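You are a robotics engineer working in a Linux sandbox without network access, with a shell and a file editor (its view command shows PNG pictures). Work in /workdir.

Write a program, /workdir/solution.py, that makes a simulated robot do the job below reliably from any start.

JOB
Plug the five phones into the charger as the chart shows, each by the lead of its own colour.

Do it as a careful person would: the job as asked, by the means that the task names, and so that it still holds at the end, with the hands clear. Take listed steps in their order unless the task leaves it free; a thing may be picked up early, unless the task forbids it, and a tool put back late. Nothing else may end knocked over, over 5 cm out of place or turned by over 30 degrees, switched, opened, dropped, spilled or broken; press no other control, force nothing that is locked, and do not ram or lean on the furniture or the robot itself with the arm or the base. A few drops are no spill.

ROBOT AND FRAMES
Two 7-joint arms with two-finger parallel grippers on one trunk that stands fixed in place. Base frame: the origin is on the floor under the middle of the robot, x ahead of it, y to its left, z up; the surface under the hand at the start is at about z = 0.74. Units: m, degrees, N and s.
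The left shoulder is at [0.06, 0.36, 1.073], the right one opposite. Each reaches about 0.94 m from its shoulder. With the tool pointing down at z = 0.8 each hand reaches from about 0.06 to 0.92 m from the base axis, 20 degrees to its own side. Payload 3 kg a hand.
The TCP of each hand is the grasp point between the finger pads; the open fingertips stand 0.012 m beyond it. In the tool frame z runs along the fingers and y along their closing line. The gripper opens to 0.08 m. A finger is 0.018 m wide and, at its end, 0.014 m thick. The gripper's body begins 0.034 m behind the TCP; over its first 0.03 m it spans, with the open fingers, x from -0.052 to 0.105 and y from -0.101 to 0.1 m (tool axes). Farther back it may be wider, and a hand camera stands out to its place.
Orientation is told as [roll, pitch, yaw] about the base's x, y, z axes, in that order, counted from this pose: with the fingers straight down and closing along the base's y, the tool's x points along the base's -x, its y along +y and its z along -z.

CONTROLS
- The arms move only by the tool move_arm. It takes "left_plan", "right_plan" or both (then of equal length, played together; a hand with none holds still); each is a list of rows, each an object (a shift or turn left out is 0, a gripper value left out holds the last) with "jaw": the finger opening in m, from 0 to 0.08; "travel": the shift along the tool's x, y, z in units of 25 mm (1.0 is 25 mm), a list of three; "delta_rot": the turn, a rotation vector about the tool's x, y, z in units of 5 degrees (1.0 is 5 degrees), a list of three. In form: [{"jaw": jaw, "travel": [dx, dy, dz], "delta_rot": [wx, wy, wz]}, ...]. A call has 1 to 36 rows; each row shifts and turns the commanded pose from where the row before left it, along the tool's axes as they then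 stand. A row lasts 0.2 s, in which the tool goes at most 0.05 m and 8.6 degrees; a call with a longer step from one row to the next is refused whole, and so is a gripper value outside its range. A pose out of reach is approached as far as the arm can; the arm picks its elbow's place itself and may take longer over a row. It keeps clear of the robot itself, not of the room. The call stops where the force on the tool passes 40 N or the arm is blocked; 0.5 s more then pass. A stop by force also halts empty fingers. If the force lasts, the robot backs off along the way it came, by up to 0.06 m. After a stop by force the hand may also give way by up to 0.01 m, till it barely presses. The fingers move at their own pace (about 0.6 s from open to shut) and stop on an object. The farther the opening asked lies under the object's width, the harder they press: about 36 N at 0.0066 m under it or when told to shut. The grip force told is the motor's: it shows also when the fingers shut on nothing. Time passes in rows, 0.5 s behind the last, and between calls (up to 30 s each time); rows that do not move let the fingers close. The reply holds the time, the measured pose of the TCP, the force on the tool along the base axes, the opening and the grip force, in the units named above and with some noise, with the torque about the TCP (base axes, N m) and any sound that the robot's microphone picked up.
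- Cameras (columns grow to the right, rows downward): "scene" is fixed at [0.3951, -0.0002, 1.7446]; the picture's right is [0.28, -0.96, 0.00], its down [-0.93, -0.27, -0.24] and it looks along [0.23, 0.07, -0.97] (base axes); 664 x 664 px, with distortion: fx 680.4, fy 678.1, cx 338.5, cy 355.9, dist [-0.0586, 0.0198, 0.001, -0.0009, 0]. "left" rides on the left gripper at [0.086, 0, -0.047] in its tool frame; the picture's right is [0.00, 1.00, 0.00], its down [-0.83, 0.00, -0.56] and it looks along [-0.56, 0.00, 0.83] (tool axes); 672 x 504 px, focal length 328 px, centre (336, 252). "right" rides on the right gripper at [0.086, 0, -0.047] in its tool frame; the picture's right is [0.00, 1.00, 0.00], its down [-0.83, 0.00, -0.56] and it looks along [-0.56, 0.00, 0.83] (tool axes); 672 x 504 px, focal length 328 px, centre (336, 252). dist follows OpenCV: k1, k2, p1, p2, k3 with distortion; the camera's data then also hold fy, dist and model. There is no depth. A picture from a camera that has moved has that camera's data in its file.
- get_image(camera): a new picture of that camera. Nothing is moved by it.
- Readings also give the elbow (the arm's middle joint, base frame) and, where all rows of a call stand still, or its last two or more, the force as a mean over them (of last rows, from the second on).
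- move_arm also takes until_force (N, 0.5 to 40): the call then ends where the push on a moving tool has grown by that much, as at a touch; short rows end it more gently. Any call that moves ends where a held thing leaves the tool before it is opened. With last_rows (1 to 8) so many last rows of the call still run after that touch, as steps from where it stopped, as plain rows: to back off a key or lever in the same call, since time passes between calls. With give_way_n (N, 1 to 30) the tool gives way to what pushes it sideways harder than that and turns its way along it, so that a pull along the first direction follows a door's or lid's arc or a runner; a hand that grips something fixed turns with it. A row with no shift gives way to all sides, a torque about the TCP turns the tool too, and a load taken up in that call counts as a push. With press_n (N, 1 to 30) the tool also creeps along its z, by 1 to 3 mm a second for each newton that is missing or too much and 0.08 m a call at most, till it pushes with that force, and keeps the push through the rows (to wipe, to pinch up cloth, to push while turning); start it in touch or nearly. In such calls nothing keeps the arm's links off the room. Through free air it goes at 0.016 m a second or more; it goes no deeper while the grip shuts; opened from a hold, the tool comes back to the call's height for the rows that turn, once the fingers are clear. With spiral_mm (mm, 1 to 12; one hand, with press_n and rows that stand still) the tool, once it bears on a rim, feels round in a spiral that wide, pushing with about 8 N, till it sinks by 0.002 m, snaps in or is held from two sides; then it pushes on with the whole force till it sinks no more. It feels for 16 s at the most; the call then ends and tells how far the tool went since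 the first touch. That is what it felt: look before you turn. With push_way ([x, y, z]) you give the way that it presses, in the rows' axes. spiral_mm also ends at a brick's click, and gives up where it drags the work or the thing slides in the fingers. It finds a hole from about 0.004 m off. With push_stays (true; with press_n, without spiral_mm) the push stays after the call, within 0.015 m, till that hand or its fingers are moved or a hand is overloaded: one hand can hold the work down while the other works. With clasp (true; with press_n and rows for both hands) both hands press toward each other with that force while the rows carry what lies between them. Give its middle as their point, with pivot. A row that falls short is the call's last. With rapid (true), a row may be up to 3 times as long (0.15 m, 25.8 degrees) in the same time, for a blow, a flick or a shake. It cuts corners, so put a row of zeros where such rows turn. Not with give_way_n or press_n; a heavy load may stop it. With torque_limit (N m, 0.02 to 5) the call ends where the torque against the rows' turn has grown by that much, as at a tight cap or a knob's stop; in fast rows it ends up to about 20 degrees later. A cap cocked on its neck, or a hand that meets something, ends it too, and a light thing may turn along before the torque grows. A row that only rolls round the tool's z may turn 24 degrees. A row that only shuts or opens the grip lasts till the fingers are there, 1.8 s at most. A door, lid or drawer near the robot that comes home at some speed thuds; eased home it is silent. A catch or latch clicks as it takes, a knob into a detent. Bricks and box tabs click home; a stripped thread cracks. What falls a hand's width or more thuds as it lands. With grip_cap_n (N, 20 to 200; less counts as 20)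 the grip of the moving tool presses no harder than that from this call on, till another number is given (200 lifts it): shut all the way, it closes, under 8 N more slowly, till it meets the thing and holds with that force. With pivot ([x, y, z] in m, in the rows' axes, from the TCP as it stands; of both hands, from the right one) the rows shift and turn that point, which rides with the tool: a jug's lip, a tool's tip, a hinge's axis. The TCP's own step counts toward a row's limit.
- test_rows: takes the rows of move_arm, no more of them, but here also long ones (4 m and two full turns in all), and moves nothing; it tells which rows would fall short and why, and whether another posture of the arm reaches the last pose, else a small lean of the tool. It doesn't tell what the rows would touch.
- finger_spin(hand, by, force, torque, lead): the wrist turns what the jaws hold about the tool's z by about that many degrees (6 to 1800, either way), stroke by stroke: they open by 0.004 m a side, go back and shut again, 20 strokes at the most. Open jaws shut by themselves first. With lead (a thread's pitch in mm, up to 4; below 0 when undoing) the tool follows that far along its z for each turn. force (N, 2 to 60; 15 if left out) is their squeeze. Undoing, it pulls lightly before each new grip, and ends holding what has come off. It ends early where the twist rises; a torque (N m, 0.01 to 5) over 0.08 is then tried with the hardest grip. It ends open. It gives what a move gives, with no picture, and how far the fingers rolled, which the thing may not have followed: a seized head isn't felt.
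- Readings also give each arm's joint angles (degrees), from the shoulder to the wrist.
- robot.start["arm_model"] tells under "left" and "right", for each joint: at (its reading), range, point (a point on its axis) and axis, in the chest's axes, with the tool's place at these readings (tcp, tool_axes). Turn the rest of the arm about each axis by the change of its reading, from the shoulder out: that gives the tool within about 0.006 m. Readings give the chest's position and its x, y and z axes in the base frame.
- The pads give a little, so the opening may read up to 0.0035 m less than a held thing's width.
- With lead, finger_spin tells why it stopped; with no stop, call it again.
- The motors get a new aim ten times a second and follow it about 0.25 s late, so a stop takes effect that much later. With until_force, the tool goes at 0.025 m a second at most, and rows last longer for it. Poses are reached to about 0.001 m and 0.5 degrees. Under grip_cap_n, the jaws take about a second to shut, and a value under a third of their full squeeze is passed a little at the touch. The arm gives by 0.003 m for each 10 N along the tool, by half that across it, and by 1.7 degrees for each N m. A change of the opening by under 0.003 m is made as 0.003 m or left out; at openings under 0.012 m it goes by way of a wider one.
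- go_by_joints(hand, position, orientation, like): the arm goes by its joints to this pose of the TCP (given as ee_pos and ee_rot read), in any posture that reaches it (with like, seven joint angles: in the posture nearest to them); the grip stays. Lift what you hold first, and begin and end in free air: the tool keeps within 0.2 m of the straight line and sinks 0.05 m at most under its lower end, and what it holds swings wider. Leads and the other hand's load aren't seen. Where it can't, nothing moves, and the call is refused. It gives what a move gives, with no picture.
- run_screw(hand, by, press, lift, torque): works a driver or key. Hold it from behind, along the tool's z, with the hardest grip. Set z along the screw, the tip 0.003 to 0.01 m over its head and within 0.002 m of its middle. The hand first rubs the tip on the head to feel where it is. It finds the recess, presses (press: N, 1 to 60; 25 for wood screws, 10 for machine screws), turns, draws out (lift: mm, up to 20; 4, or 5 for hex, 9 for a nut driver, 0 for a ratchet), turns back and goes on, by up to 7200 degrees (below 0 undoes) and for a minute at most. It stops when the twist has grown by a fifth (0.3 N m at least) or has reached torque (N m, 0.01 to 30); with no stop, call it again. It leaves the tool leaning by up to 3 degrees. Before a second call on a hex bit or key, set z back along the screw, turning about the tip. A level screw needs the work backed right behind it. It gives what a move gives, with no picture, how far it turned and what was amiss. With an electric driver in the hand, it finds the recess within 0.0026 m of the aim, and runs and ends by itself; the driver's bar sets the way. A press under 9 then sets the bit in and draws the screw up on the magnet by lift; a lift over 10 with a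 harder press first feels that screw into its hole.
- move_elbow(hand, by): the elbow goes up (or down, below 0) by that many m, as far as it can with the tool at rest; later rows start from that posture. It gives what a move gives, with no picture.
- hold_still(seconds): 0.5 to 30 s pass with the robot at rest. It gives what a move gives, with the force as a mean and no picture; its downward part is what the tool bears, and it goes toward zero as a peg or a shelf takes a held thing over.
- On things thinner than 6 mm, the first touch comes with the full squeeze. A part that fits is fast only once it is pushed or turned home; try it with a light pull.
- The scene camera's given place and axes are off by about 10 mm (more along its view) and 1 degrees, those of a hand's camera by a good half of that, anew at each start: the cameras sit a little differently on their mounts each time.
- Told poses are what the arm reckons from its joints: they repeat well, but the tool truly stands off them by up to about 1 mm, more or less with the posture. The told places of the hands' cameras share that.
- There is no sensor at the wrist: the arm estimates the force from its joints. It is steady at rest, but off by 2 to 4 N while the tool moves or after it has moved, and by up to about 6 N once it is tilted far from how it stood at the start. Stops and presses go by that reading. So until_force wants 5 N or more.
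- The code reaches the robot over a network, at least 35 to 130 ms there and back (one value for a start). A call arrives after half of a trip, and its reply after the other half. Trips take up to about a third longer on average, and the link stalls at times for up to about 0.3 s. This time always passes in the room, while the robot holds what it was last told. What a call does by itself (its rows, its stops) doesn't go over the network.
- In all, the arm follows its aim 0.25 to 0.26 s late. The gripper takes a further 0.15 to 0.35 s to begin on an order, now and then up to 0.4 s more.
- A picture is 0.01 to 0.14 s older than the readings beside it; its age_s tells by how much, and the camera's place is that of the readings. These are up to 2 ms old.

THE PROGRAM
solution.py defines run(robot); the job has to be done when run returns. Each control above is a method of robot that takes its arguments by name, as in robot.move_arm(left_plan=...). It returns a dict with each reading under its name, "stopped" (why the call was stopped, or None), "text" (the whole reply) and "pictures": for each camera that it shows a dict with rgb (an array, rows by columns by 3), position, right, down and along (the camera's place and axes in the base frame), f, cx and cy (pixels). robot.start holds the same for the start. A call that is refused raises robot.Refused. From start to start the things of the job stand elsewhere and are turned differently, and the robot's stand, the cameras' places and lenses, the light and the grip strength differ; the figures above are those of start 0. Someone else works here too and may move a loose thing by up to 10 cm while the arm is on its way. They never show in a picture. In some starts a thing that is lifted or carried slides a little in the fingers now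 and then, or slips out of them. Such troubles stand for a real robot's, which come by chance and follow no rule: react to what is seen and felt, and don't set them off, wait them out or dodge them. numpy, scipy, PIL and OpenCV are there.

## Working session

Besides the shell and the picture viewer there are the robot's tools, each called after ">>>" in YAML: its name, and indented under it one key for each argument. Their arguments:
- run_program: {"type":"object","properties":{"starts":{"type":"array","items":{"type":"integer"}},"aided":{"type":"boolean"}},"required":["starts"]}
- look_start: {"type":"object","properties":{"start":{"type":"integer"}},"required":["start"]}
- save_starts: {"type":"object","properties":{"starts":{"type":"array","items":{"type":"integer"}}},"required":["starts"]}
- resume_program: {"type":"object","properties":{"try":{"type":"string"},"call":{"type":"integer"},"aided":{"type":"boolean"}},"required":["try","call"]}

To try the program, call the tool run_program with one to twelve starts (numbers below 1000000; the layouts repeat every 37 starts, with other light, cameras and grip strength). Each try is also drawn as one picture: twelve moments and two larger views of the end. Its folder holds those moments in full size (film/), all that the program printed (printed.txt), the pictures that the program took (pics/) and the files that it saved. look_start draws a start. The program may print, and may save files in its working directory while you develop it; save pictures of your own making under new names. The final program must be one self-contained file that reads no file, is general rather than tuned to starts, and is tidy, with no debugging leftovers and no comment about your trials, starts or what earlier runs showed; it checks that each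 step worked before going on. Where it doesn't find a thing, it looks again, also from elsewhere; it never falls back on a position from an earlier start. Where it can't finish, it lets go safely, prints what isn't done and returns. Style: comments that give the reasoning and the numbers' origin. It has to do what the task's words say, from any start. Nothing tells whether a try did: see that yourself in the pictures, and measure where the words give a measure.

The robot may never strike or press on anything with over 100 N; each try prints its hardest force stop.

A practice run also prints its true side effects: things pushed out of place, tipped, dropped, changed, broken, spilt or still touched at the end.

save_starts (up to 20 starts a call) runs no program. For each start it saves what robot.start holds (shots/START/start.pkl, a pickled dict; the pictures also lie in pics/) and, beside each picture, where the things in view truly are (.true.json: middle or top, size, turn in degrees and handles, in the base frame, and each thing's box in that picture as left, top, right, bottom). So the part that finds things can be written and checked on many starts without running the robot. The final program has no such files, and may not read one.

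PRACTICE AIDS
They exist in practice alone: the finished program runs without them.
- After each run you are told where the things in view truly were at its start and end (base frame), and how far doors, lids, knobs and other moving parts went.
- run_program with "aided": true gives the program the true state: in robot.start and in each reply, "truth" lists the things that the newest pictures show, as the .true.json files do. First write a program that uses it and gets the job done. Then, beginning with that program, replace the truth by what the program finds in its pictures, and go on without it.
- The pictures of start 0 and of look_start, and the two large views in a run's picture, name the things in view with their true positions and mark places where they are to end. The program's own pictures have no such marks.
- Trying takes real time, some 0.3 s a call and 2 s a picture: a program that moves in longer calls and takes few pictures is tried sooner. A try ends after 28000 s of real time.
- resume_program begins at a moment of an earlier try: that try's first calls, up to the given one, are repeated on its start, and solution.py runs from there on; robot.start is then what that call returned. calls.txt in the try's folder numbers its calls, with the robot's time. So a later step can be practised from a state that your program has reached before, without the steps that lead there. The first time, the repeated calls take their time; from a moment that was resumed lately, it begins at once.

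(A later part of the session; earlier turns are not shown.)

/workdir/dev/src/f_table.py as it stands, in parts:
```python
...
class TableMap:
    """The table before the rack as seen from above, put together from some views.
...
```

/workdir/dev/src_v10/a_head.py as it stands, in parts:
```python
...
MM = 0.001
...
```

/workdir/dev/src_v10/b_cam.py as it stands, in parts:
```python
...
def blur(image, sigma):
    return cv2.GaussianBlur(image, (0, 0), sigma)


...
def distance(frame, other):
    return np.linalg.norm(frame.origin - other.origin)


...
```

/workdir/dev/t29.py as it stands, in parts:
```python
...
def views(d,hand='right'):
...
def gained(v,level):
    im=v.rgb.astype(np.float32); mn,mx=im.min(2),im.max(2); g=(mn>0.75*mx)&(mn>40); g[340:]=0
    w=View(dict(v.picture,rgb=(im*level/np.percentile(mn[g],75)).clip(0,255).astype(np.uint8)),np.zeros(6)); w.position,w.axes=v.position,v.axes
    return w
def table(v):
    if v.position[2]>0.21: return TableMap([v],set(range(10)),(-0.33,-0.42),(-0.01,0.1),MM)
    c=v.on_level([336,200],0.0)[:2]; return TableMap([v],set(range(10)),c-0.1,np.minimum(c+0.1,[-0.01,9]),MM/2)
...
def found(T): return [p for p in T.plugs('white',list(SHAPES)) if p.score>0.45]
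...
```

View /workdir/v/a.png

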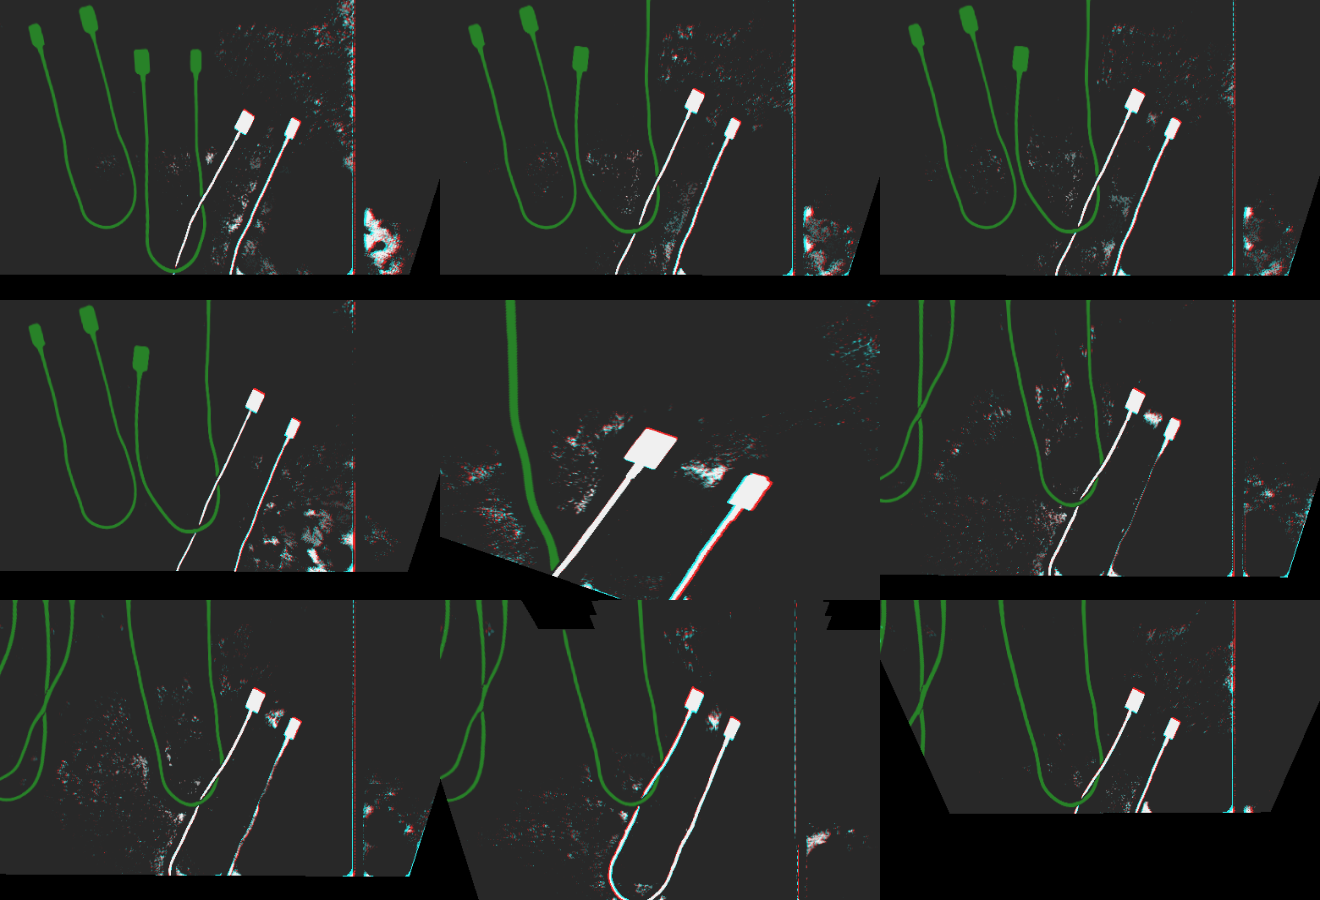

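```bash
cd /workdir/dev; cat > t30.py <<'EOF'
from t29 import *
import multiprocessing as mp
def make(par):
    lo,w,t0,tw,s1,s2=par
    def burnt_out(self,rgb):
        raw=rgb.min(axis=2).astype(np.float32); pale=blur(raw,s1*MM/self.cell)
        disc = cv2.getStructuringElement(cv2.MORPH_ELLIPSE, (round(22 * MM / self.cell) + 1,) * 2)
        around = cv2.morphologyEx(blur(raw, s2 * MM / self.cell), cv2.MORPH_OPEN, disc)
        return np.clip((pale - lo) / w, 0, 1) * np.clip((pale - around - t0) / tw, 0, 1)
    return burnt_out
OFF=(300,8,6,6,0.1,0.7)
V=[]
for d in ('066_start251','066_start253','066_start255','066_start259','066_start261','061_start131','061_start158','059_start246','066_start256'):
    for n,v in list(views('/workdir/runs/'+d))[:8]:
        TableMap.burnt_out=make(OFF); T=table(v); P=[p for p in found(T) if p.score>0.75]
        if P: V.append((n,v,P,cv2.dilate(np.maximum(T.cords['white'],T.bodies['white']),np.ones((int(7*MM/T.cell),)*2))<0.2))
V=V[::2]; print(len(V),sum(v[1].position[2]<0.21 for v in V))
def ev(a):
    par,level=a; TableMap.burnt_out=make(par); S=[];E=[];Fp=0;A=[]
    for n,v,P,free in V:
        T=table(gained(v,level)); Q=found(T)
        for p in P:
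            q=next((q for q in Q if distance(q.frame,p.frame)<0.008),None)
            S.append(q.score if q and q.kind==p.kind else 0)
            if q and v.position[2]<0.21: E.append(distance(q.frame,p.frame)/MM)
        Fp+=sum(q.score>0.5 and all(distance(q.frame,p.frame)>0.012 for p in P) and q.frame.origin[1]>-0.3 for q in Q)
        A.append(((T.cords['white']>0.5)&free&(T.ground[...,1]>-0.29)&(T.seen>0)).sum()/T.seen.sum()*1e3)
    S=np.array(S); return '%s %d n%d ok>.75 %.2f >.5 %.2f err %.1f/%.1f FP %d area %.1f'%(par,level,len(S),np.mean(S>.75),np.mean(S>.5),np.median(E) if E else -1,max(E,default=-1),Fp,np.mean(A))
pars=eval(sys.argv[1])
with mp.Pool(2) as p:
    for r in p.imap(ev,[(par,l) for par in pars for l in eval(sys.argv[2])]): print(r,flush=True)
EOF
OMP_NUM_THREADS=1 timeout 560 python3 t30.py "[OFF,(240,8,6,6,0.1,0.7),(244,6,9,6,0.5,0.7)]" "(205,220,235,250,262)"
```

```text
29 4
(300, 8, 6, 6, 0.1, 0.7) 205 n42 ok>.75 0.74 >.5 0.86 err 0.0/0.2 FP 5 area 0.0
(300, 8, 6, 6, 0.1, 0.7) 220 n42 ok>.75 0.45 >.5 0.60 err 0.0/0.3 FP 5 area 0.0
(300, 8, 6, 6, 0.1, 0.7) 235 n42 ok>.75 0.17 >.5 0.29 err 0.2/0.4 FP 3 area 0.0
(300, 8, 6, 6, 0.1, 0.7) 250 n42 ok>.75 0.02 >.5 0.10 err 0.3/0.3 FP 0 area 0.0
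(300, 8, 6, 6, 0.1, 0.7) 262 n42 ok>.75 0.00 >.5 0.02 err -1.0/-1.0 FP 0 area 0.0
(240, 8, 6, 6, 0.1, 0.7) 205 n42 ok>.75 0.74 >.5 0.86 err 0.0/0.2 FP 5 area 0.0
(240, 8, 6, 6, 0.1, 0.7) 220 n42 ok>.75 0.48 >.5 0.69 err 0.0/0.3 FP 9 area 1.4
(240, 8, 6, 6, 0.1, 0.7) 235 n42 ok>.75 0.50 >.5 0.71 err 0.2/0.3 FP 31 area 7.8
(240, 8, 6, 6, 0.1, 0.7) 250 n42 ok>.75 0.64 >.5 0.88 err 0.1/0.4 FP 57 area 14.9
(240, 8, 6, 6, 0.1, 0.7) 262 n42 ok>.75 0.74 >.5 0.83 err 0.3/0.5 FP 75 area 16.6
(244, 6, 9, 6, 0.5, 0.7) 205 n42 ok>.75 0.74 >.5 0.86 err 0.0/0.2 FP 5 area 0.0
(244, 6, 9, 6, 0.5, 0.7) 220 n42 ok>.75 0.45 >.5 0.64 err 0.0/0.3 FP 5 area 0.4
(244, 6, 9, 6, 0.5, 0.7) 235 n42 ok>.75 0.24 >.5 0.57 err 0.3/1.4 FP 12 area 1.6
(244, 6, 9, 6, 0.5, 0.7) 250 n42 ok>.75 0.38 >.5 0.62 err 0.4/1.3 FP 52 area 4.9
(244, 6, 9, 6, 0.5, 0.7) 262 n42 ok>.75 0.48 >.5 0.64 err 0.4/1.5 FP 71 area 8.4
```

```bash
cd /workdir; ls dev/src; wc -l dev/src/*; cat dev/src/f_table.py
```

```text
a_head.py
b_cam.py
c_pads.py
d_rack.py
e_chart.py
f_table.py
g_arm.py
h_setup.py
i_plan.py
j_job.py
   28 dev/src/a_head.py
  106 dev/src/b_cam.py
   62 dev/src/c_pads.py
  121 dev/src/d_rack.py
   92 dev/src/e_chart.py
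  254 dev/src/f_table.py
  113 dev/src/g_arm.py
   69 dev/src/h_setup.py
  376 dev/src/i_plan.py
  424 dev/src/j_job.py
 1645 total


# ---------------------------------------------------------------- the leads on the table

# A plug's body (length, width, height) and the length of its metal tongue.
Shape = namedtuple("Shape", "length width height tongue")
SHAPES = {"large": Shape(24 * MM, 17 * MM, 9 * MM, 9 * MM),
          "small": Shape(21 * MM, 13 * MM, 8 * MM, 7 * MM)}
CORD = 4 * MM
LEAD = 0.48     # from the middle of one plug to that of the other
STEP = 6 * MM   # between the points at which a cord is followed
ROOM = 7 * MM   # how much wider than a thing the fingers are opened to take it
# frame: on the table under the middle of the body, x along the tongue.
Plug = namedtuple("Plug", "colour kind frame score")


def patch(xs, ys, step=1.5):
    """Points that fill a rectangle on the table, given by its limits in mm."""
    lines = [np.linspace(a, b, max(2, round((b - a) / step) + 1)) for a, b in (xs, ys)]
    return grid(*lines, [0.0]).reshape(-1, 3) * MM


def both_sides(points):
    return np.vstack([points, points * [1, -1, 1]])


def sleeve(plug):
    """The frame where the cord leaves the stiff sleeve behind the plug's body."""
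    return Frame(plug.frame.world([-SHAPES[plug.kind].length / 2 - 8 * MM, 0, 0]), plug.frame.yaw)


class TableMap:
    """The table before the rack as seen from above, put together from some views.

    bodies and cords tell for each cell and colour how surely a plug's body, or any part
    of that lead, lies there; seen tells where the views show the table at all."""

    def __init__(self, views, seated, low, high, cell):
        self.low, self.cell = np.array(low, float), cell
        self.ground = grid(np.arange(low[0], high[0], cell), np.arange(low[1], high[1], cell),
                           [0.0])[:, :, 0]
        shape = self.ground.shape[:2]
        bodies, cords = (np.zeros(shape + (5,), np.float32) for _ in range(2))
        steepest = np.zeros(shape)
        for view in views:
            steep = unit(view.position - self.ground)[..., 2] * self.shown(view, seated)
            better = steep > steepest
            if better.any():
                bodies[better], cords[better] = (layer[better] for layer in self.layers(view, steep > 0))
                steepest[better] = steep[better]
        self.seen = (steepest > 0).astype(np.float32)
        self.bodies, self.cords = ({colour: layers[..., i].copy() for i, colour in enumerate(COLOURS)}
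                                   for layers in (bodies, cords))
        self.followed = {}
        self.others = {colour: np.delete(cords, i, axis=2).max(axis=2) for i, colour in enumerate(COLOURS)}

    def shown(self, view, seated):
        """The cells that neither the fingers, the rack nor a seated plug hide."""
        points = self.ground + 4 * MM * UP
        x, y, _ = np.moveaxis(self.ground, -1, 0)
        hidden = behind_fingers(view, points) | ((x > -MM) & (y > RACK_RIGHT) & (y < RACK_LEFT))
        for z in PORT_Z + np.array([-4, 4]) * MM:
            x, y, _ = np.moveaxis(view.on_level(view.project(points), z), -1, 0)
            for socket in seated:
                hidden |= (x > -0.028) & (abs(y - SOCKETS[socket, 1]) < 0.011)
        return view.sees(points) & ~hidden

    def layers(self, view, shown):
        rgb = balanced(view, self.ground[shown][::7])
        tint = tints(rgb)
        foot, cord, top = (view.project(self.ground + z * MM * UP) for z in (2.0, 3.5, 7.5))
        # A body fills its footprint from foot to top; asking for both takes away the
        # sides that a slanting view shows.
        bodies = np.minimum(lookup(tint, foot), lookup(tint, top))
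        white = [np.maximum(self.whiteness(lookup(rgb, uv), shown), self.burnt_out(lookup(view.rgb, uv)))
                 for uv in (top, cord)]
        return np.dstack([bodies, white[0]]), np.dstack([lookup(tint, cord), white[1]])

    def whiteness(self, rgb, shown):
        """The top of a white lead is a quarter brighter than the bare table round it."""
        pale = rgb.min(axis=2)
        grey = shown & (pale > 0.82 * rgb.max(axis=2))
        bare = grey & (pale > 0.3)
        sigma = 9 * MM / self.cell
        for tolerance in (0.25, 0.1, 0.06):
            weight = bare.astype(np.float32)
            ratio = pale * (blur(weight, sigma) + 0.02) / (blur(weight * pale, sigma) + 0.02)
            bare = grey & (abs(ratio - 1) < tolerance)
        return np.clip((ratio - 1.05) / 0.09, 0, 1) * grey

    def burnt_out(self, rgb):
        """In an overexposed picture the table is as bright as a white lead. That is then told
        by the shade round it, which leaves no room for a disc 5 mm wider than a plug."""
        pale = rgb.min(axis=2).astype(np.float32)
        disc = cv2.getStructuringElement(cv2.MORPH_ELLIPSE, (round(22 * MM / self.cell) + 1,) * 2)
        around = cv2.morphologyEx(blur(pale, 0.7 * MM / self.cell), cv2.MORPH_OPEN, disc)
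        return np.clip((pale - 240) / 8, 0, 1) * np.clip((pale - around - 6) / 6, 0, 1)

    def at(self, layer, points):
        return lookup(layer, (points[..., 1::-1] - self.low[::-1]) / self.cell)

    def best_fit(self, colour, kind, layers, places, yaws):
        """The plug that fits best among these places and headings; one in full view scores 0.9."""
        body, cord, may_be_body, may_be_cord = layers
        length, width = (size / 2 / MM for size in SHAPES[kind][:2])
        along, across = (1 - length, length - 1), (1.5 - width, width - 1.5)
        parts = [(0.3, may_be_body, patch(along, across, 4)),
                 (0.35, may_be_body, both_sides(patch(along, (width - 2, width - 0.6), 2.5))),
                 (-0.35, body, both_sides(patch(along, (width + 0.6, width + 2), 2.5))),
                 (0.15, may_be_body, patch((length - 2, length - 0.6), across, 2)),
                 (-0.2, body, patch((length + 0.6, length + 2), across, 2)),
                 # The cord leaves at the back, between two shoulders, and not in front.
                 (-0.15, body, both_sides(patch((-length - 3, -length - 1), (4, width), 2))),
                 (0.2, may_be_cord, patch((-length - 22, -length - 4), (-0.5, 0.5), 3)),
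                 (-0.2, cord, patch((length + 10, length + 20), (-0.5, 0.5), 3))]
        turns = Rotation.from_euler("z", yaws, degrees=True).as_matrix().transpose(0, 2, 1)
        scores = sum(weight * self.at(layer, places[:, None, None] + points @ turns).mean(axis=2)
                     for weight, layer, points in parts)
        # The best fits lie on a small plateau; its middle is the plug's place.
        i, j = np.unravel_index(scores.argmax(), scores.shape)
        rows, cols = np.nonzero(scores > scores[i, j] - 0.01)
        near = abs(wrap(yaws[cols] - yaws[j])) < 15
        yaw = yaws[j] + wrap(yaws[cols[near]] - yaws[j]).mean()
        return Plug(colour, kind, Frame(places[rows[near]].mean(axis=0), wrap(yaw)), scores[i, j])

    def plugs(self, colour, kinds):
        """What looks like a plug of this colour and one of these kinds, the likeliest first."""
        body, cord = self.bodies[colour], self.cords[colour]
        # Under another lead, or out of view, there may be a plug or not.
        unknown = 0.55 * np.maximum(self.others[colour], 1 - self.seen)
        layers = body, cord, np.maximum(body, unknown), np.maximum(cord, unknown)
        # A cord is too thin to fill more than 0.4 of this blur.
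        bulk = blur(body, 4 * MM / self.cell)
        found = []
        for _ in range(6):
            peak = np.unravel_index(bulk.argmax(), bulk.shape)
            if bulk[peak] < 0.45:
                break
            centre = self.ground[peak]
            bulk[np.linalg.norm(self.ground - centre, axis=2) < 12 * MM] = 0
            fits = []
            for kind in kinds:
                fit = self.best_fit(colour, kind, layers, centre + patch((-7.5, 7.5), (-7.5, 7.5)),
                                    np.arange(-180.0, 180, 10))
                places = fit.frame.world(patch((-2, 2), (-1.5, 1.5), 0.5))
                fits.append(self.best_fit(colour, kind, layers, places,
                                          fit.frame.yaw + np.arange(-9.0, 9.1, 1.5)))
            found.append(max(fits, key=lambda plug: plug.score))
        kept = []
        for plug in sorted(found, key=lambda plug: -plug.score):
            if all(distance(plug.frame, other.frame) > 12 * MM for other in kept):
                kept.append(plug)
        return kept

    def trace(self, colour, starts):
        """Frames on the cord of this colour, STEP apart, from one of the frames in starts
        backward as far as it is seen. Many ways are tried side by side, so that the cord
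        is found again behind a crossing."""
        seen = np.clip(2 * blur(self.cords[colour], 1.5 * MM / self.cell), 0, 1.5)
        # A step on the cord gains up to 0.8, a hidden one loses 0.2, one on bare table 0.7.
        gain = np.maximum(seen - 0.7, 0.5 * np.maximum(self.others[colour], 1 - self.seen) - 0.7)
        # 36 degrees in a step is a bend of 10 mm radius, the tightest that a cord takes.
        turns = np.arange(-36.0, 36.1, 6)
        paths = np.array([[[*start.origin[:2], start.yaw]] for start in starts])
        scores, best = np.zeros(len(paths)), (0.0, paths[0])
        for _ in range(round(LEAD / STEP)):
            yaws = paths[:, -1, 2:] + turns
            ways = np.stack([np.cos(np.radians(yaws)), np.sin(np.radians(yaws))], axis=-1)
            places = paths[:, -1:, :2] - STEP * ways
            # A stretch that was passed before does not count again.
            passed = np.linalg.norm(places[:, :, None] - paths[:, None, :-2, :2], axis=-1) <= 5 * MM
            gained = np.where(passed.any(axis=-1), -0.7, self.at(gain, places))
            new = (scores[:, None] + gained - (turns / 36) ** 2).ravel()
            ends = np.dstack([places, yaws]).reshape(-1, 3)
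            # Of the ways that end alike, within 2 mm and 12 degrees, the best one goes on.
            order = np.argsort(-new)
            _, firsts = np.unique(ends[order] // [2 * MM, 2 * MM, 12], axis=0, return_index=True)
            keep = order[np.sort(firsts)[:80]]
            paths, scores = np.hstack([paths[keep // len(turns)], ends[keep, None]]), new[keep]
            best = max(best, (scores[0], paths[0]), key=lambda entry: entry[0])
            if scores[0] < best[0] - 5:
                break
        path = best[1]
        yaws = (path[1:, 2] + np.r_[path[2:, 2], path[-1, 2]][:len(path) - 1]) / 2
        return [Frame([x, y, 0], wrap(yaw)) for (x, y, _), yaw in zip(path[1:], yaws)]

    def follow_cord(self, plug):
        """The frames on a plug's cord; they point to the plug."""
        if plug not in self.followed:
            self.followed[plug] = self.trace(plug.colour, [sleeve(plug)])
        return self.followed[plug]

    def far_end(self, colour, kind, starts):
        """A stand-in for a plug that cannot be made out: the end of its cord, followed from
        the lead's other end. None if much of the cord is not seen either."""
        frames = self.trace(colour, starts)
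        if len(frames) * STEP > LEAD - 0.14:
            return Plug(colour, kind, Frame(frames[-1].origin, wrap(frames[-1].yaw + 180)), 0.0)
        return None

    def passes_under(self, plug, colour):
        """The first frame at which the plug's cord passes under the lead of this colour; None
        if there is none within 0.12 m of the plug."""
        for frame in self.follow_cord(plug)[:17]:
            points = frame.world(patch((-2, 2), (0, 0), 2))
            if np.any(self.at(self.cords[colour], points) > self.at(self.cords[plug.colour], points) + 0.3):
                return frame
        return None

    def untwisted(self, plug, other):
        """Where to lay a plug whose cord goes over that of a nearby one, and then back under
        it. None if their cords are not twisted in that way."""
        if plug.colour == other.colour or distance(plug.frame, other.frame) > 0.06:
            return None
        over, under = self.passes_under(other, plug.colour), self.passes_under(plug, other.colour)
        if not (over and under and distance(over, plug.frame) < distance(under, plug.frame)):
            return None
        # It belongs on the side where its cord comes out from under the other one; 50 mm off,
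        # there is room for a finger between them.
        above = min(self.follow_cord(other), key=lambda frame: distance(frame, under))
        return Frame(other.frame.world([0, np.copysign(0.05, wrap(under.yaw - above.yaw)), 0]))

    def in_the_way(self, plug, length):
        """Where anything lies but this plug and that length of its cord."""
        mine = np.zeros(self.seen.shape, np.uint8)
        cord = [frame.origin for frame in self.follow_cord(plug)[:round(length / STEP)]]
        # A slanting view smears a plug to 28 mm across, and its cord to 12.
        for line, width in ((plug.frame.world([[-0.01, 0, 0], [0.01, 0, 0]]), 28 * MM),
                            (np.array([plug.frame.origin] + cord), 12 * MM)):
            cells = np.int32((line[:, 1::-1] - self.low[::-1]) / self.cell)
            cv2.polylines(mine, [cells], False, 1, round(width / self.cell))
        return np.maximum(self.others[plug.colour], self.cords[plug.colour] * (1 - mine))

    def area(self, layer, frame, along, across):
        """The area (mm2) that the layer covers of a rectangle in this frame, given by
        its limits along and its half width, in mm."""
        covered = self.at(layer, frame.world(patch(along, (-across, across)))) > 0.5
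        return covered.mean() * (along[1] - along[0]) * 2 * across


def is_plugged(views, socket, colour, kind):
    """Whether the views show a plug of this colour in the socket; None if none shows the place."""
    shape = SHAPES[kind]
    # From where the cameras look, the back of a plug is seen against wood or the dark charger.
    back = patch((3 - shape.length / MM, 9 - shape.length / MM), (-3.5, 3.5))
    back += SOCKETS[socket] + shape.height / 2 * UP
    views = [view for view in views if view.sees(back).all() and not behind_fingers(view, back).any()]
    if not views:
        return None
    view = min(views, key=lambda v: abs(v.position[1] - SOCKETS[socket, 1]))
    rgb = lookup(balanced(view, table_before(view.position[1])), view.project(back))
    if colour == "white":
        return bool(np.mean(rgb.min(axis=1) > np.maximum(0.55, 0.8 * rgb.max(axis=1))) > 0.5)
    return bool(tints(rgb[None])[..., COLOURS.index(colour)].mean() > 0.5)
```

```bash
cd /workdir; cat dev/t30.py; cat dev/final.sh; cat dev/mk.sh; ls runs | tail -15
```

```text
from t29 import *
import multiprocessing as mp
def make(par):
    lo,w,t0,tw,s1,s2=par
    def burnt_out(self,rgb):
        raw=rgb.min(axis=2).astype(np.float32); pale=blur(raw,s1*MM/self.cell)
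        disc = cv2.getStructuringElement(cv2.MORPH_ELLIPSE, (round(22 * MM / self.cell) + 1,) * 2)
        around = cv2.morphologyEx(blur(raw, s2 * MM / self.cell), cv2.MORPH_OPEN, disc)
        return np.clip((pale - lo) / w, 0, 1) * np.clip((pale - around - t0) / tw, 0, 1)
    return burnt_out
OFF=(300,8,6,6,0.1,0.7)
V=[]
for d in ('066_start251','066_start253','066_start255','066_start259','066_start261','061_start131','061_start158','059_start246','066_start256'):
    for n,v in list(views('/workdir/runs/'+d))[:8]:
        TableMap.burnt_out=make(OFF); T=table(v); P=[p for p in found(T) if p.score>0.75]
        if P: V.append((n,v,P,cv2.dilate(np.maximum(T.cords['white'],T.bodies['white']),np.ones((int(7*MM/T.cell),)*2))<0.2))
V=V[::2]; print(len(V),sum(v[1].position[2]<0.21 for v in V))
def ev(a):
    par,level=a; TableMap.burnt_out=make(par); S=[];E=[];Fp=0;A=[]
    for n,v,P,free in V:
        T=table(gained(v,level)); Q=found(T)
        for p in P:
            q=next((q for q in Q if distance(q.frame,p.frame)<0.008),None)
            S.append(q.score if q and q.kind==p.kind else 0)
            if q and v.position[2]<0.21: E.append(distance(q.frame,p.frame)/MM)
        Fp+=sum(q.score>0.5 and all(distance(q.frame,p.frame)>0.012 for p in P) and q.frame.origin[1]>-0.3 for q in Q)
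        A.append(((T.cords['white']>0.5)&free&(T.ground[...,1]>-0.29)&(T.seen>0)).sum()/T.seen.sum()*1e3)
    S=np.array(S); return '%s %d n%d ok>.75 %.2f >.5 %.2f err %.1f/%.1f FP %d area %.1f'%(par,level,len(S),np.mean(S>.75),np.mean(S>.5),np.median(E) if E else -1,max(E,default=-1),Fp,np.mean(A))
pars=eval(sys.argv[1])
with mp.Pool(2) as p:
    for r in p.imap(ev,[(par,l) for par in pars for l in eval(sys.argv[2])]): print(r,flush=True)
#!/bin/bash
cd /workdir; cat dev/src/*.py | grep -vE '^\s*(log\(|snap\(self, views\)|finish\(job\))' > solution.py; python3 -m py_compile solution.py && wc -l solution.py
#!/bin/bash
cd /workdir; cat dev/src/*.py $@ > solution.py; python3 -m py_compile solution.py && wc -l solution.py
063_start97
064_start97
065_start97
066_start251
066_start252
066_start253
066_start254
066_start255
066_start256
066_start257
066_start258
066_start259
066_start260
066_start261
066_start262
```

```bash
cd /workdir; cat dev/src/a_head.py dev/src/b_cam.py dev/src/c_pads.py dev/src/d_rack.py dev/src/e_chart.py
```

```text
"""Plug five phones into a charger as its chart shows, each by the lead of its own colour.

1. Each hand calibrates its camera on its own finger pads and on the rack's ports.
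2. The chart is read by comparing its digits with those on the charger.
3. Move by move: survey the table, choose a plug, look at it from near, pinch it by its
   sides, carry it to its socket and push till it snaps. A plug that lies badly, or that
   another lead would bury, is first laid elsewhere, if need be by a pull on its cord.
4. All ten plugs are pressed home and looked at; one that has come out is put back.

Units are metres, degrees and newtons. Sizes of things were measured by triangulation
with the hand cameras; those of the robot are from its description.
"""
import functools
import itertools
from collections import namedtuple

import cv2
import numpy as np
from scipy import ndimage
from scipy.optimize import least_squares, linear_sum_assignment
from scipy.spatial.transform import Rotation

MM = 0.001
UP = np.array([0.0, 0.0, 1.0])
COLOURS = ("red", "yellow", "green", "blue", "white")
SIDE = {"left": 1, "right": -1}
TABLE_Z = 0.74


# ---------------------------------------------------------------- geometry and pictures

def tool_axes(roll=0.0, pitch=0.0, yaw=0.0):
    """The tool's axes (columns) for angles as the robot tells them."""
    turn = Rotation.from_euler("xyz", [roll, pitch, yaw], degrees=True).as_matrix()
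    return turn @ np.diag([-1.0, 1.0, -1.0])


def unit(v):
    return v / np.maximum(np.linalg.norm(v, axis=-1, keepdims=True), 1e-12)


def wrap(angle):
    return (angle + 180.0) % 360.0 - 180.0


def bearing(v):
    return np.degrees(np.arctan2(v[1], v[0]))


def grid(*axes):
    """All combinations of the given values, as an array of shape (n1, n2, ..., len(axes))."""
    return np.stack(np.meshgrid(*axes, indexing="ij"), axis=-1)


def lookup(image, uv, outside=0.0):
    """The image's values at the pixel places uv (any shape, last axis column and row)."""
    flat = np.asarray(uv, np.float32).reshape(-1, 2)
    count = len(flat)
    # OpenCV's maps may not be over 32767 long, so the points are folded into rows.
    flat = np.pad(flat, ((0, -count % 256), (0, 0))).reshape(-1, 256, 2)
    values = cv2.remap(image, flat, None, cv2.INTER_LINEAR,
                       borderMode=cv2.BORDER_CONSTANT, borderValue=(outside,) * 4)
    tail = image.shape[2:]
    return values.reshape((-1,) + tail)[:count].reshape(np.shape(uv)[:-1] + tail)


def blur(image, sigma):
    return cv2.GaussianBlur(image, (0, 0), sigma)


class Frame:
    """A place with axes: x ahead, y to the left, z up when its angles are zero."""

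    def __init__(self, origin, yaw=0.0, pitch=0.0):
        self.origin, self.yaw = np.array(origin, float), yaw
        self.axes = Rotation.from_euler("xyz", [0.0, pitch, yaw], degrees=True).as_matrix()

    def world(self, local):
        return self.origin + np.asarray(local, float) @ self.axes.T

    def local(self, world):
        return (np.asarray(world, float) - self.origin) @ self.axes


def distance(frame, other):
    return np.linalg.norm(frame.origin - other.origin)


class View:
    """A hand camera's picture and place. mount is the camera's shift (m) and turn (rad)
    from its told place, in its own axes."""

    def __init__(self, picture, mount):
        self.picture = picture
        told = np.column_stack([picture["right"], picture["down"], picture["along"]])
        self.position = picture["position"] + told @ mount[:3]
        self.axes = told @ Rotation.from_rotvec(mount[3:]).as_matrix()
        self.focal = picture["f"]
        self.centre = np.array([picture["cx"], picture["cy"]])
        self.rgb = picture["rgb"]

    def grey(self):
        return self.rgb.astype(np.float32).mean(axis=2)

    def project(self, points):
        local = (points - self.position) @ self.axes
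        return self.centre + self.focal * local[..., :2] / np.maximum(local[..., 2:], MM)

    def sees(self, points, margin=4):
        uv = self.project(points)
        size = np.array(self.rgb.shape[1::-1])
        return np.all((uv >= margin) & (uv < size - margin), axis=-1)

    def on_level(self, uv, z):
        """Where the lines of sight through the pixels uv meet the level z."""
        flat = (np.asarray(uv, float) - self.centre) / self.focal
        rays = flat @ self.axes[:, :2].T + self.axes[:, 2]
        return self.position + rays * (z - self.position[2]) / np.minimum(rays[..., 2:], -1e-3)


def in_tool_frame(picture):
    """The same picture, with the camera's told place given in the tool's axes."""
    tcp, axes = picture["tcp"], picture["tool_axes"]
    turned = {key: picture[key] @ axes for key in ("right", "down", "along")}
    return dict(picture, position=(picture["position"] - tcp) @ axes, **turned)


def summit(values):
    """The place of the highest value along the last axis, refined by a parabola."""
    k = np.clip(values.argmax(axis=-1), 1, values.shape[-1] - 2)[..., None]
    before, top, after = (np.take_along_axis(values, k + i, -1)[..., 0] for i in (-1, 0, 1))
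    bend = np.maximum(2 * top - before - after, 1e-9)
    return k[..., 0] + np.clip((after - before) / (2 * bend), -1, 1)


# ---------------------------------------------------------------- finger pads

# The dark side of a pad that faces the camera, in tool axes: it lies half a finger's
# width from the TCP, is PAD_THICK across, and runs from PAD_END back to PAD_ROOT.
PAD_SIDE, PAD_THICK, PAD_END, PAD_ROOT = 10.6 * MM, 8.05 * MM, 8.75 * MM, -5 * MM


def pad_edges(gap):
    """Points on the pads' dark outline, and the way from dark to pale at each."""
    points, outward = [], []
    for side in (-1, 1):
        for z in np.linspace(PAD_ROOT, PAD_END - 1.5 * MM, 10):
            points.append([PAD_SIDE, side * (gap / 2 + PAD_THICK), z])
            outward.append([0, side, 0])
        for y in np.linspace(2 * MM, PAD_THICK - MM, 10):
            points.append([PAD_SIDE, side * (gap / 2 + y), PAD_END])
            outward.append([0, 0, 1])
    return np.array(points), np.array(outward, float)


def find_pads(pictures):
    """Find the pads in pictures with different openings, taken against the pale table.

    Returns a first mount (its shift only) and the edges seen, or None."""
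    pictures = [in_tool_frame(picture) for picture in pictures]
    # The camera may sit 10 mm beside its told place, and three times that along its view.
    shifts = grid(*[np.arange(-n, n + 1) * s * MM for n, s in ((14, 1), (14, 1), (22, 1.5))])
    shifts = shifts.reshape(-1, 3)
    score = np.zeros(len(shifts))
    for picture in pictures:
        view = View(picture, np.zeros(6))
        light = np.log(blur(view.grey(), 1.5) + 10)
        points, outward = pad_edges(picture["gap"])
        moved = points - (shifts @ view.axes.T)[:, None]
        step = (lookup(light, view.project(moved + MM * outward), np.nan)
                - lookup(light, view.project(moved - MM * outward), np.nan))
        score += np.clip(np.nan_to_num(step), -0.6, 0.6).mean(axis=1) / len(pictures)
    # A pad is under half as bright as what borders it: a true fit scores nearly 0.6.
    if score.max() < 0.4:
        return None
    mount = np.r_[shifts[score > score.max() - 0.01].mean(axis=0), np.zeros(3)]
    edges = []
    offsets = np.arange(-8, 8.1, 0.5)
    for picture in pictures:
        view = View(picture, mount)
        points, outward = pad_edges(picture["gap"])
        uv = view.project(points)
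        along = unit(view.project(points + MM * np.cross(outward, [1, 0, 0])) - uv)
        normal = along[:, ::-1] * [1, -1]
        normal *= np.sign(np.sum(normal * (view.project(points + MM * outward) - uv), 1))[:, None]
        profile = lookup(blur(view.grey(), 0.8), uv[:, None] + offsets[:, None] * normal[:, None])
        found = offsets[0] + 0.5 * summit(np.gradient(profile, axis=1))
        edges.append((picture, points, uv + found[:, None] * normal, normal))
    return mount, edges


def pad_errors(edges, mount):
    """How far (px) the edges seen lie from where this mount puts them."""
    return np.concatenate([np.sum((View(picture, mount).project(points) - uv) * normal, axis=1)
                           for picture, points, uv, normal in edges])


# ---------------------------------------------------------------- the rack

# The rack's frame: origin on the table under port 3, x into the rack, y to the left.
# Sockets 0 to 4 are the charger's ports 1 to 5, sockets 5 to 9 the phones from the left.
PORTS = 5
PORT_Z, PHONE_TOP, CHARGER_TOP = 33.8 * MM, 41.3 * MM, 62.8 * MM
SOCKETS = np.array([[0, y * MM, PORT_Z] for y in (60, 30, 0, -30, -60, 313, 229, 145, -145, -229)])
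CHARGER_HALF = 88 * MM
RACK_RIGHT, RACK_LEFT = -270 * MM, 354 * MM


def find_rack(views):
    """The rack's place within a few millimetres, from the pale labels on the five dark
    screens and the dark charger between them. None if that pattern is not in view."""
    cell = 2 * MM
    xs, ys = np.arange(0.45, 1.1, cell), np.arange(-0.75, 0.75, cell)
    x, y = np.moveaxis(grid(np.arange(0, 0.1, cell), np.arange(RACK_RIGHT, RACK_LEFT, cell)), -1, 0)
    aside = np.abs(y[..., None] - SOCKETS[PORTS:, 1]).min(axis=-1)
    # A label is 44 by 32 mm and begins 20 mm from the phone's port.
    label = (aside < 0.020) & (abs(x - 0.036) < 0.014)
    screen = (aside < 0.026) & ((abs(x - 0.072) < 0.016) | (abs(x - 0.013) < 0.004))
    dark = screen | ((abs(y) < 0.05) & (abs(x - 0.08) < 0.015))
    pattern = (label / label.sum() - dark / dark.sum()).astype(np.float32)
    best = (0.0, None)
    for yaw in np.arange(-15, 15.1, 1.0):
        turned = Frame([0, 0, TABLE_Z + PHONE_TOP], yaw)
        points = turned.world(grid(xs, ys, [0.0])[:, :, 0])
        total, count = 0.0, 0
        for view in views:
            light = np.log(view.grey() + 10)
            light = np.clip(light - np.median(light), -0.8, 0.2) + 0.3
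            total = total + lookup(light, view.project(points))
            count = count + view.sees(points)
        mean = (total / np.maximum(count, 1)).astype(np.float32)
        _, score, _, (col, row) = cv2.minMaxLoc(cv2.matchTemplate(mean, pattern, cv2.TM_CCORR))
        if score > best[0]:
            origin = turned.world([xs[row], ys[col] - RACK_RIGHT, -PHONE_TOP])
            best = (score, Frame(origin, yaw))
    # The whole pattern scores about 0.8; shifted by one phone it scores under 0.5.
    return best[1] if best[0] > 0.5 else None


def find_socket(view, rack, socket, reach):
    """The pixel of a socket's middle, looked for within reach of its expected place."""
    cell = 0.2 * MM
    on_charger = socket < PORTS
    # Every socket is a dark opening with a pale rim 0.7 mm wide.
    half = np.array([2.95, 6.7] if on_charger else [2.0, 4.8]) * MM
    nz, ny = np.ceil((half + 1.8 * MM) / cell).astype(int)
    cells = np.abs(grid(np.arange(-nz, nz + 1), np.arange(-ny, ny + 1))) * cell
    outside = (cells - half).max(axis=-1)
    rim = (outside > 0) & (outside < 0.7 * MM)
    dark = (outside < -0.2 * MM) & (outside > -1.2 * MM)
    if on_charger:
        dark |= (outside > 0.9 * MM) & (outside < 1.8 * MM)
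    pattern = (rim / rim.sum() - dark / dark.sum()).astype(np.float32)
    more = int(reach / cell)
    zs, ys = (np.arange(-n - more, n + more + 1) * cell for n in (nz, ny))
    points = rack.world(SOCKETS[socket] + grid(zs, ys, [0.0])[:, :, 0, ::-1])
    uv = view.project(points)
    if not view.sees(points).all() or behind_fingers(view, points[::8, ::8]).any():
        return None
    light = np.log(lookup(view.grey(), uv) + 20)
    score = blur(cv2.matchTemplate(light, pattern, cv2.TM_CCORR), 1.0)
    row, col = np.unravel_index(score.argmax(), score.shape)
    if score[row, col] < 0.05 or not (0 < row < 2 * more and 0 < col < 2 * more):
        return None
    dz, dy = ((summit(line) - more) * cell for line in (score[:, col], score[row]))
    return view.project(rack.world(SOCKETS[socket] + [0, dy, dz]))


def behind_fingers(view, points):
    """Which points the fingers hide from the camera."""
    tcp, axes, gap = (view.picture[key] for key in ("tcp", "tool_axes", "gap"))
    eye, ends = (view.position - tcp) @ axes, (points - tcp) @ axes
    hidden = np.zeros(points.shape[:-1], bool)
    for x in np.linspace(-PAD_SIDE, PAD_SIDE, 5):
        share = (x - eye[0]) / np.minimum(ends[..., 0] - eye[0], -1e-6)
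        _, y, z = np.moveaxis(eye + share[..., None] * (ends - eye), -1, 0)
        # A finger is 14 mm thick at its end and thickens outward behind the pad.
        outer = gap / 2 + 15 * MM + 1.2 * np.maximum(-z - 4 * MM, 0)
        hidden |= (share < 1) & (z < PAD_END + MM) & (abs(y) > gap / 2 - 3 * MM) & (abs(y) < outer)
    return hidden


def fit_rack(pictures, edges, mount, rack):
    """Fit the camera's mount and the rack's place to the sockets and the pads together.

    Returns mount, rack and the number of sightings that agree with them."""
    def unpack(p):
        return p[:6], Frame(p[6:9], p[9])

    def errors(p, seen):
        mount, rack = unpack(p)
        views = [View(picture, mount) for picture in pictures]
        off = [views[i].project(rack.world(SOCKETS[socket])) - uv for i, socket, uv in seen]
        # The pads' 80 points tell about as much as 10 free ones; the rest are weak priors.
        return np.r_[np.ravel(off), 0.35 * pad_errors(edges, mount), mount[3:] / 0.02,
                     (rack.origin[2] - TABLE_Z) / (2 * MM)]

    p = np.r_[mount, rack.origin, rack.yaw]
    for reach in (7 * MM, 3 * MM, 2 * MM):
        mount, rack = unpack(p)
        seen = []
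        for i, picture in enumerate(pictures):
            view = View(picture, mount)
            for socket in range(len(SOCKETS)):
                sight = rack.world(SOCKETS[socket]) - view.position
                # Farther off or more aslant, a rim is thinner than a pixel.
                if np.linalg.norm(sight) < 0.27 and unit(sight) @ rack.axes[:, 0] > 0.55:
                    uv = find_socket(view, rack, socket, reach)
                    if uv is not None:
                        seen.append((i, socket, uv))
        if len(seen) < 6:
            return mount, rack, 0
        scale = np.r_[[0.01] * 9, 1.0]
        p = least_squares(errors, p, args=(seen,), loss="soft_l1", f_scale=0.7, x_scale=scale).x
    off = np.linalg.norm(errors(p, seen)[:2 * len(seen)].reshape(-1, 2), axis=1)
    return *unpack(p), int(np.sum(off < 2.0))


# ---------------------------------------------------------------- colours and the chart

# Hue, and the least saturation that counts: about half that of the lead, and for yellow
# more than beige furniture has. Both hold once the table's grey is made neutral.
HUES = {"red": (1, 0.34), "yellow": (47, 0.48), "green": (128, 0.22), "blue": (221, 0.32)}


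def balanced(view, neutral):
    """The picture, scaled so that the median colour at the points neutral is (1, 1, 1)."""
    rgb = blur(view.rgb.astype(np.float32), 0.6) + 1
    shown = neutral[view.sees(neutral)]
    samples = lookup(rgb, view.project(shown)) if len(shown) else rgb.reshape(-1, 3)
    return rgb / np.median(samples, axis=0)


def tints(rgb):
    """How surely (0 to 1) each pixel is red, yellow, green or blue, along the last axis."""
    hue, saturation, _ = cv2.split(cv2.cvtColor(rgb, cv2.COLOR_RGB2HSV))
    return np.dstack([np.clip((saturation - least) / 0.12 + 0.5, 0, 1) * (abs(wrap(hue - own)) < 26)
                      for own, least in HUES.values()])


def name_colours(shares):
    """Give five things the five colours, from each one's share of the four tints.

    White is the one with no tint. None if any of them is in doubt."""
    shares = np.column_stack([shares, 0.25 - np.max(shares, axis=1)])
    things, colours = linear_sum_assignment(-shares)
    if shares[things, colours].min() < 0.12:
        return None
    return [COLOURS[c] for c in colours]


def table_before(y):
    return grid(np.arange(-0.25, -0.01, 0.005), y + np.arange(-0.25, 0.25, 0.005), [0.0]).reshape(-1, 3)


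def read_phones(views):
    """The colours of the phones from left to right, from the rims beside their screens."""
    shares = []
    for socket in SOCKETS[PORTS:]:
        # The rim is the outer 4 mm of a phone 66 mm wide.
        rim = grid(np.arange(10, 70, 3.0), [-32, -31, -30, 30, 31, 32], [0.0]).reshape(-1, 3) * MM
        rim += [0, socket[1], PHONE_TOP]
        view = min(views, key=lambda v: abs(v.position[1] - socket[1]) + ~v.sees(rim).all())
        tint = tints(balanced(view, table_before(view.position[1])))
        shares.append(lookup(tint, view.project(rim)).mean(axis=0))
    return name_colours(np.array(shares))


def read_chart(view):
    """The colour that the chart gives to each of the charger's ports, or None.

    The number printed over each port is cut out of the picture and looked for on the
    chart; the lead drawn to the left of where it is found tells the colour."""
    rgb = balanced(view, table_before(0.0))
    grey = rgb.mean(axis=2)
    # The chart leans back by 37 degrees behind the rack. Up to 0.1 m off this plane, it
    # only looks larger or smaller, and the sizes tried below cover that.
    board = Frame([0.25, 0, 0.107], pitch=-53)
    cells = board.world(grid(np.arange(0.2, -0.25, -MM), np.arange(0.4, -0.4, -MM), [0.0])[:, :, 0])
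    # The charger is blacked out, lest a number find itself.
    charger = view.project(grid([0, 0.09], [-CHARGER_HALF, CHARGER_HALF], [0, CHARGER_TOP]))
    rest = cv2.fillConvexPoly(grey.copy(), cv2.convexHull(np.int32(charger).reshape(-1, 2)), 0)
    chart = lookup(rest, view.project(cells))
    places, sizes = [], []
    for socket in SOCKETS[:PORTS]:
        best = (0.0, None, None)
        # The chart's digits are 1.4 times as large as the charger's, which are 19 mm high.
        for tall, wide in itertools.product(1.4 * 1.09 ** np.arange(-4, 4), (0.87, 1.0, 1.15)):
            xs = np.arange(30, 8, -1 / tall) * MM
            ys = np.arange(11, -11, -1 / (tall * wide)) * MM + socket[1]
            digit = lookup(grey, view.project(grid(xs, ys, [CHARGER_TOP])[:, :, 0]))
            score = cv2.matchTemplate(chart, digit, cv2.TM_CCOEFF_NORMED)
            # A blank patch correlates with anything, so it has to have contrast as well.
            score *= cv2.matchTemplate(chart, digit, cv2.TM_CCOEFF) > 0.2 * digit.size * digit.var()
            _, top, _, corner = cv2.minMaxLoc(score)
            if top > best[0]:
                best = (top, np.add(corner, np.array(digit.shape[::-1]) // 2), tall * wide / 1.4)
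        if best[0] < 0.7:
            return None
        places.append(best[1])
        sizes.append(best[2])
    places, size = np.array(places), np.median(sizes)
    # The five digits stand in one column, 35 mm under each other.
    if np.ptp(places[:, 0]) > 35 or np.diff(np.sort(places[:, 1])).min() < 18:
        return None
    tint = lookup(tints(rgb), view.project(cells))
    # The drawn plug is 25 by 12 mm and begins 33 mm left of the digit.
    plug = grid(np.arange(-56, -36), np.arange(-7, 14)).reshape(-1, 2) * size
    return name_colours(np.array([lookup(tint, place + plug).mean(axis=0) for place in places]))
```

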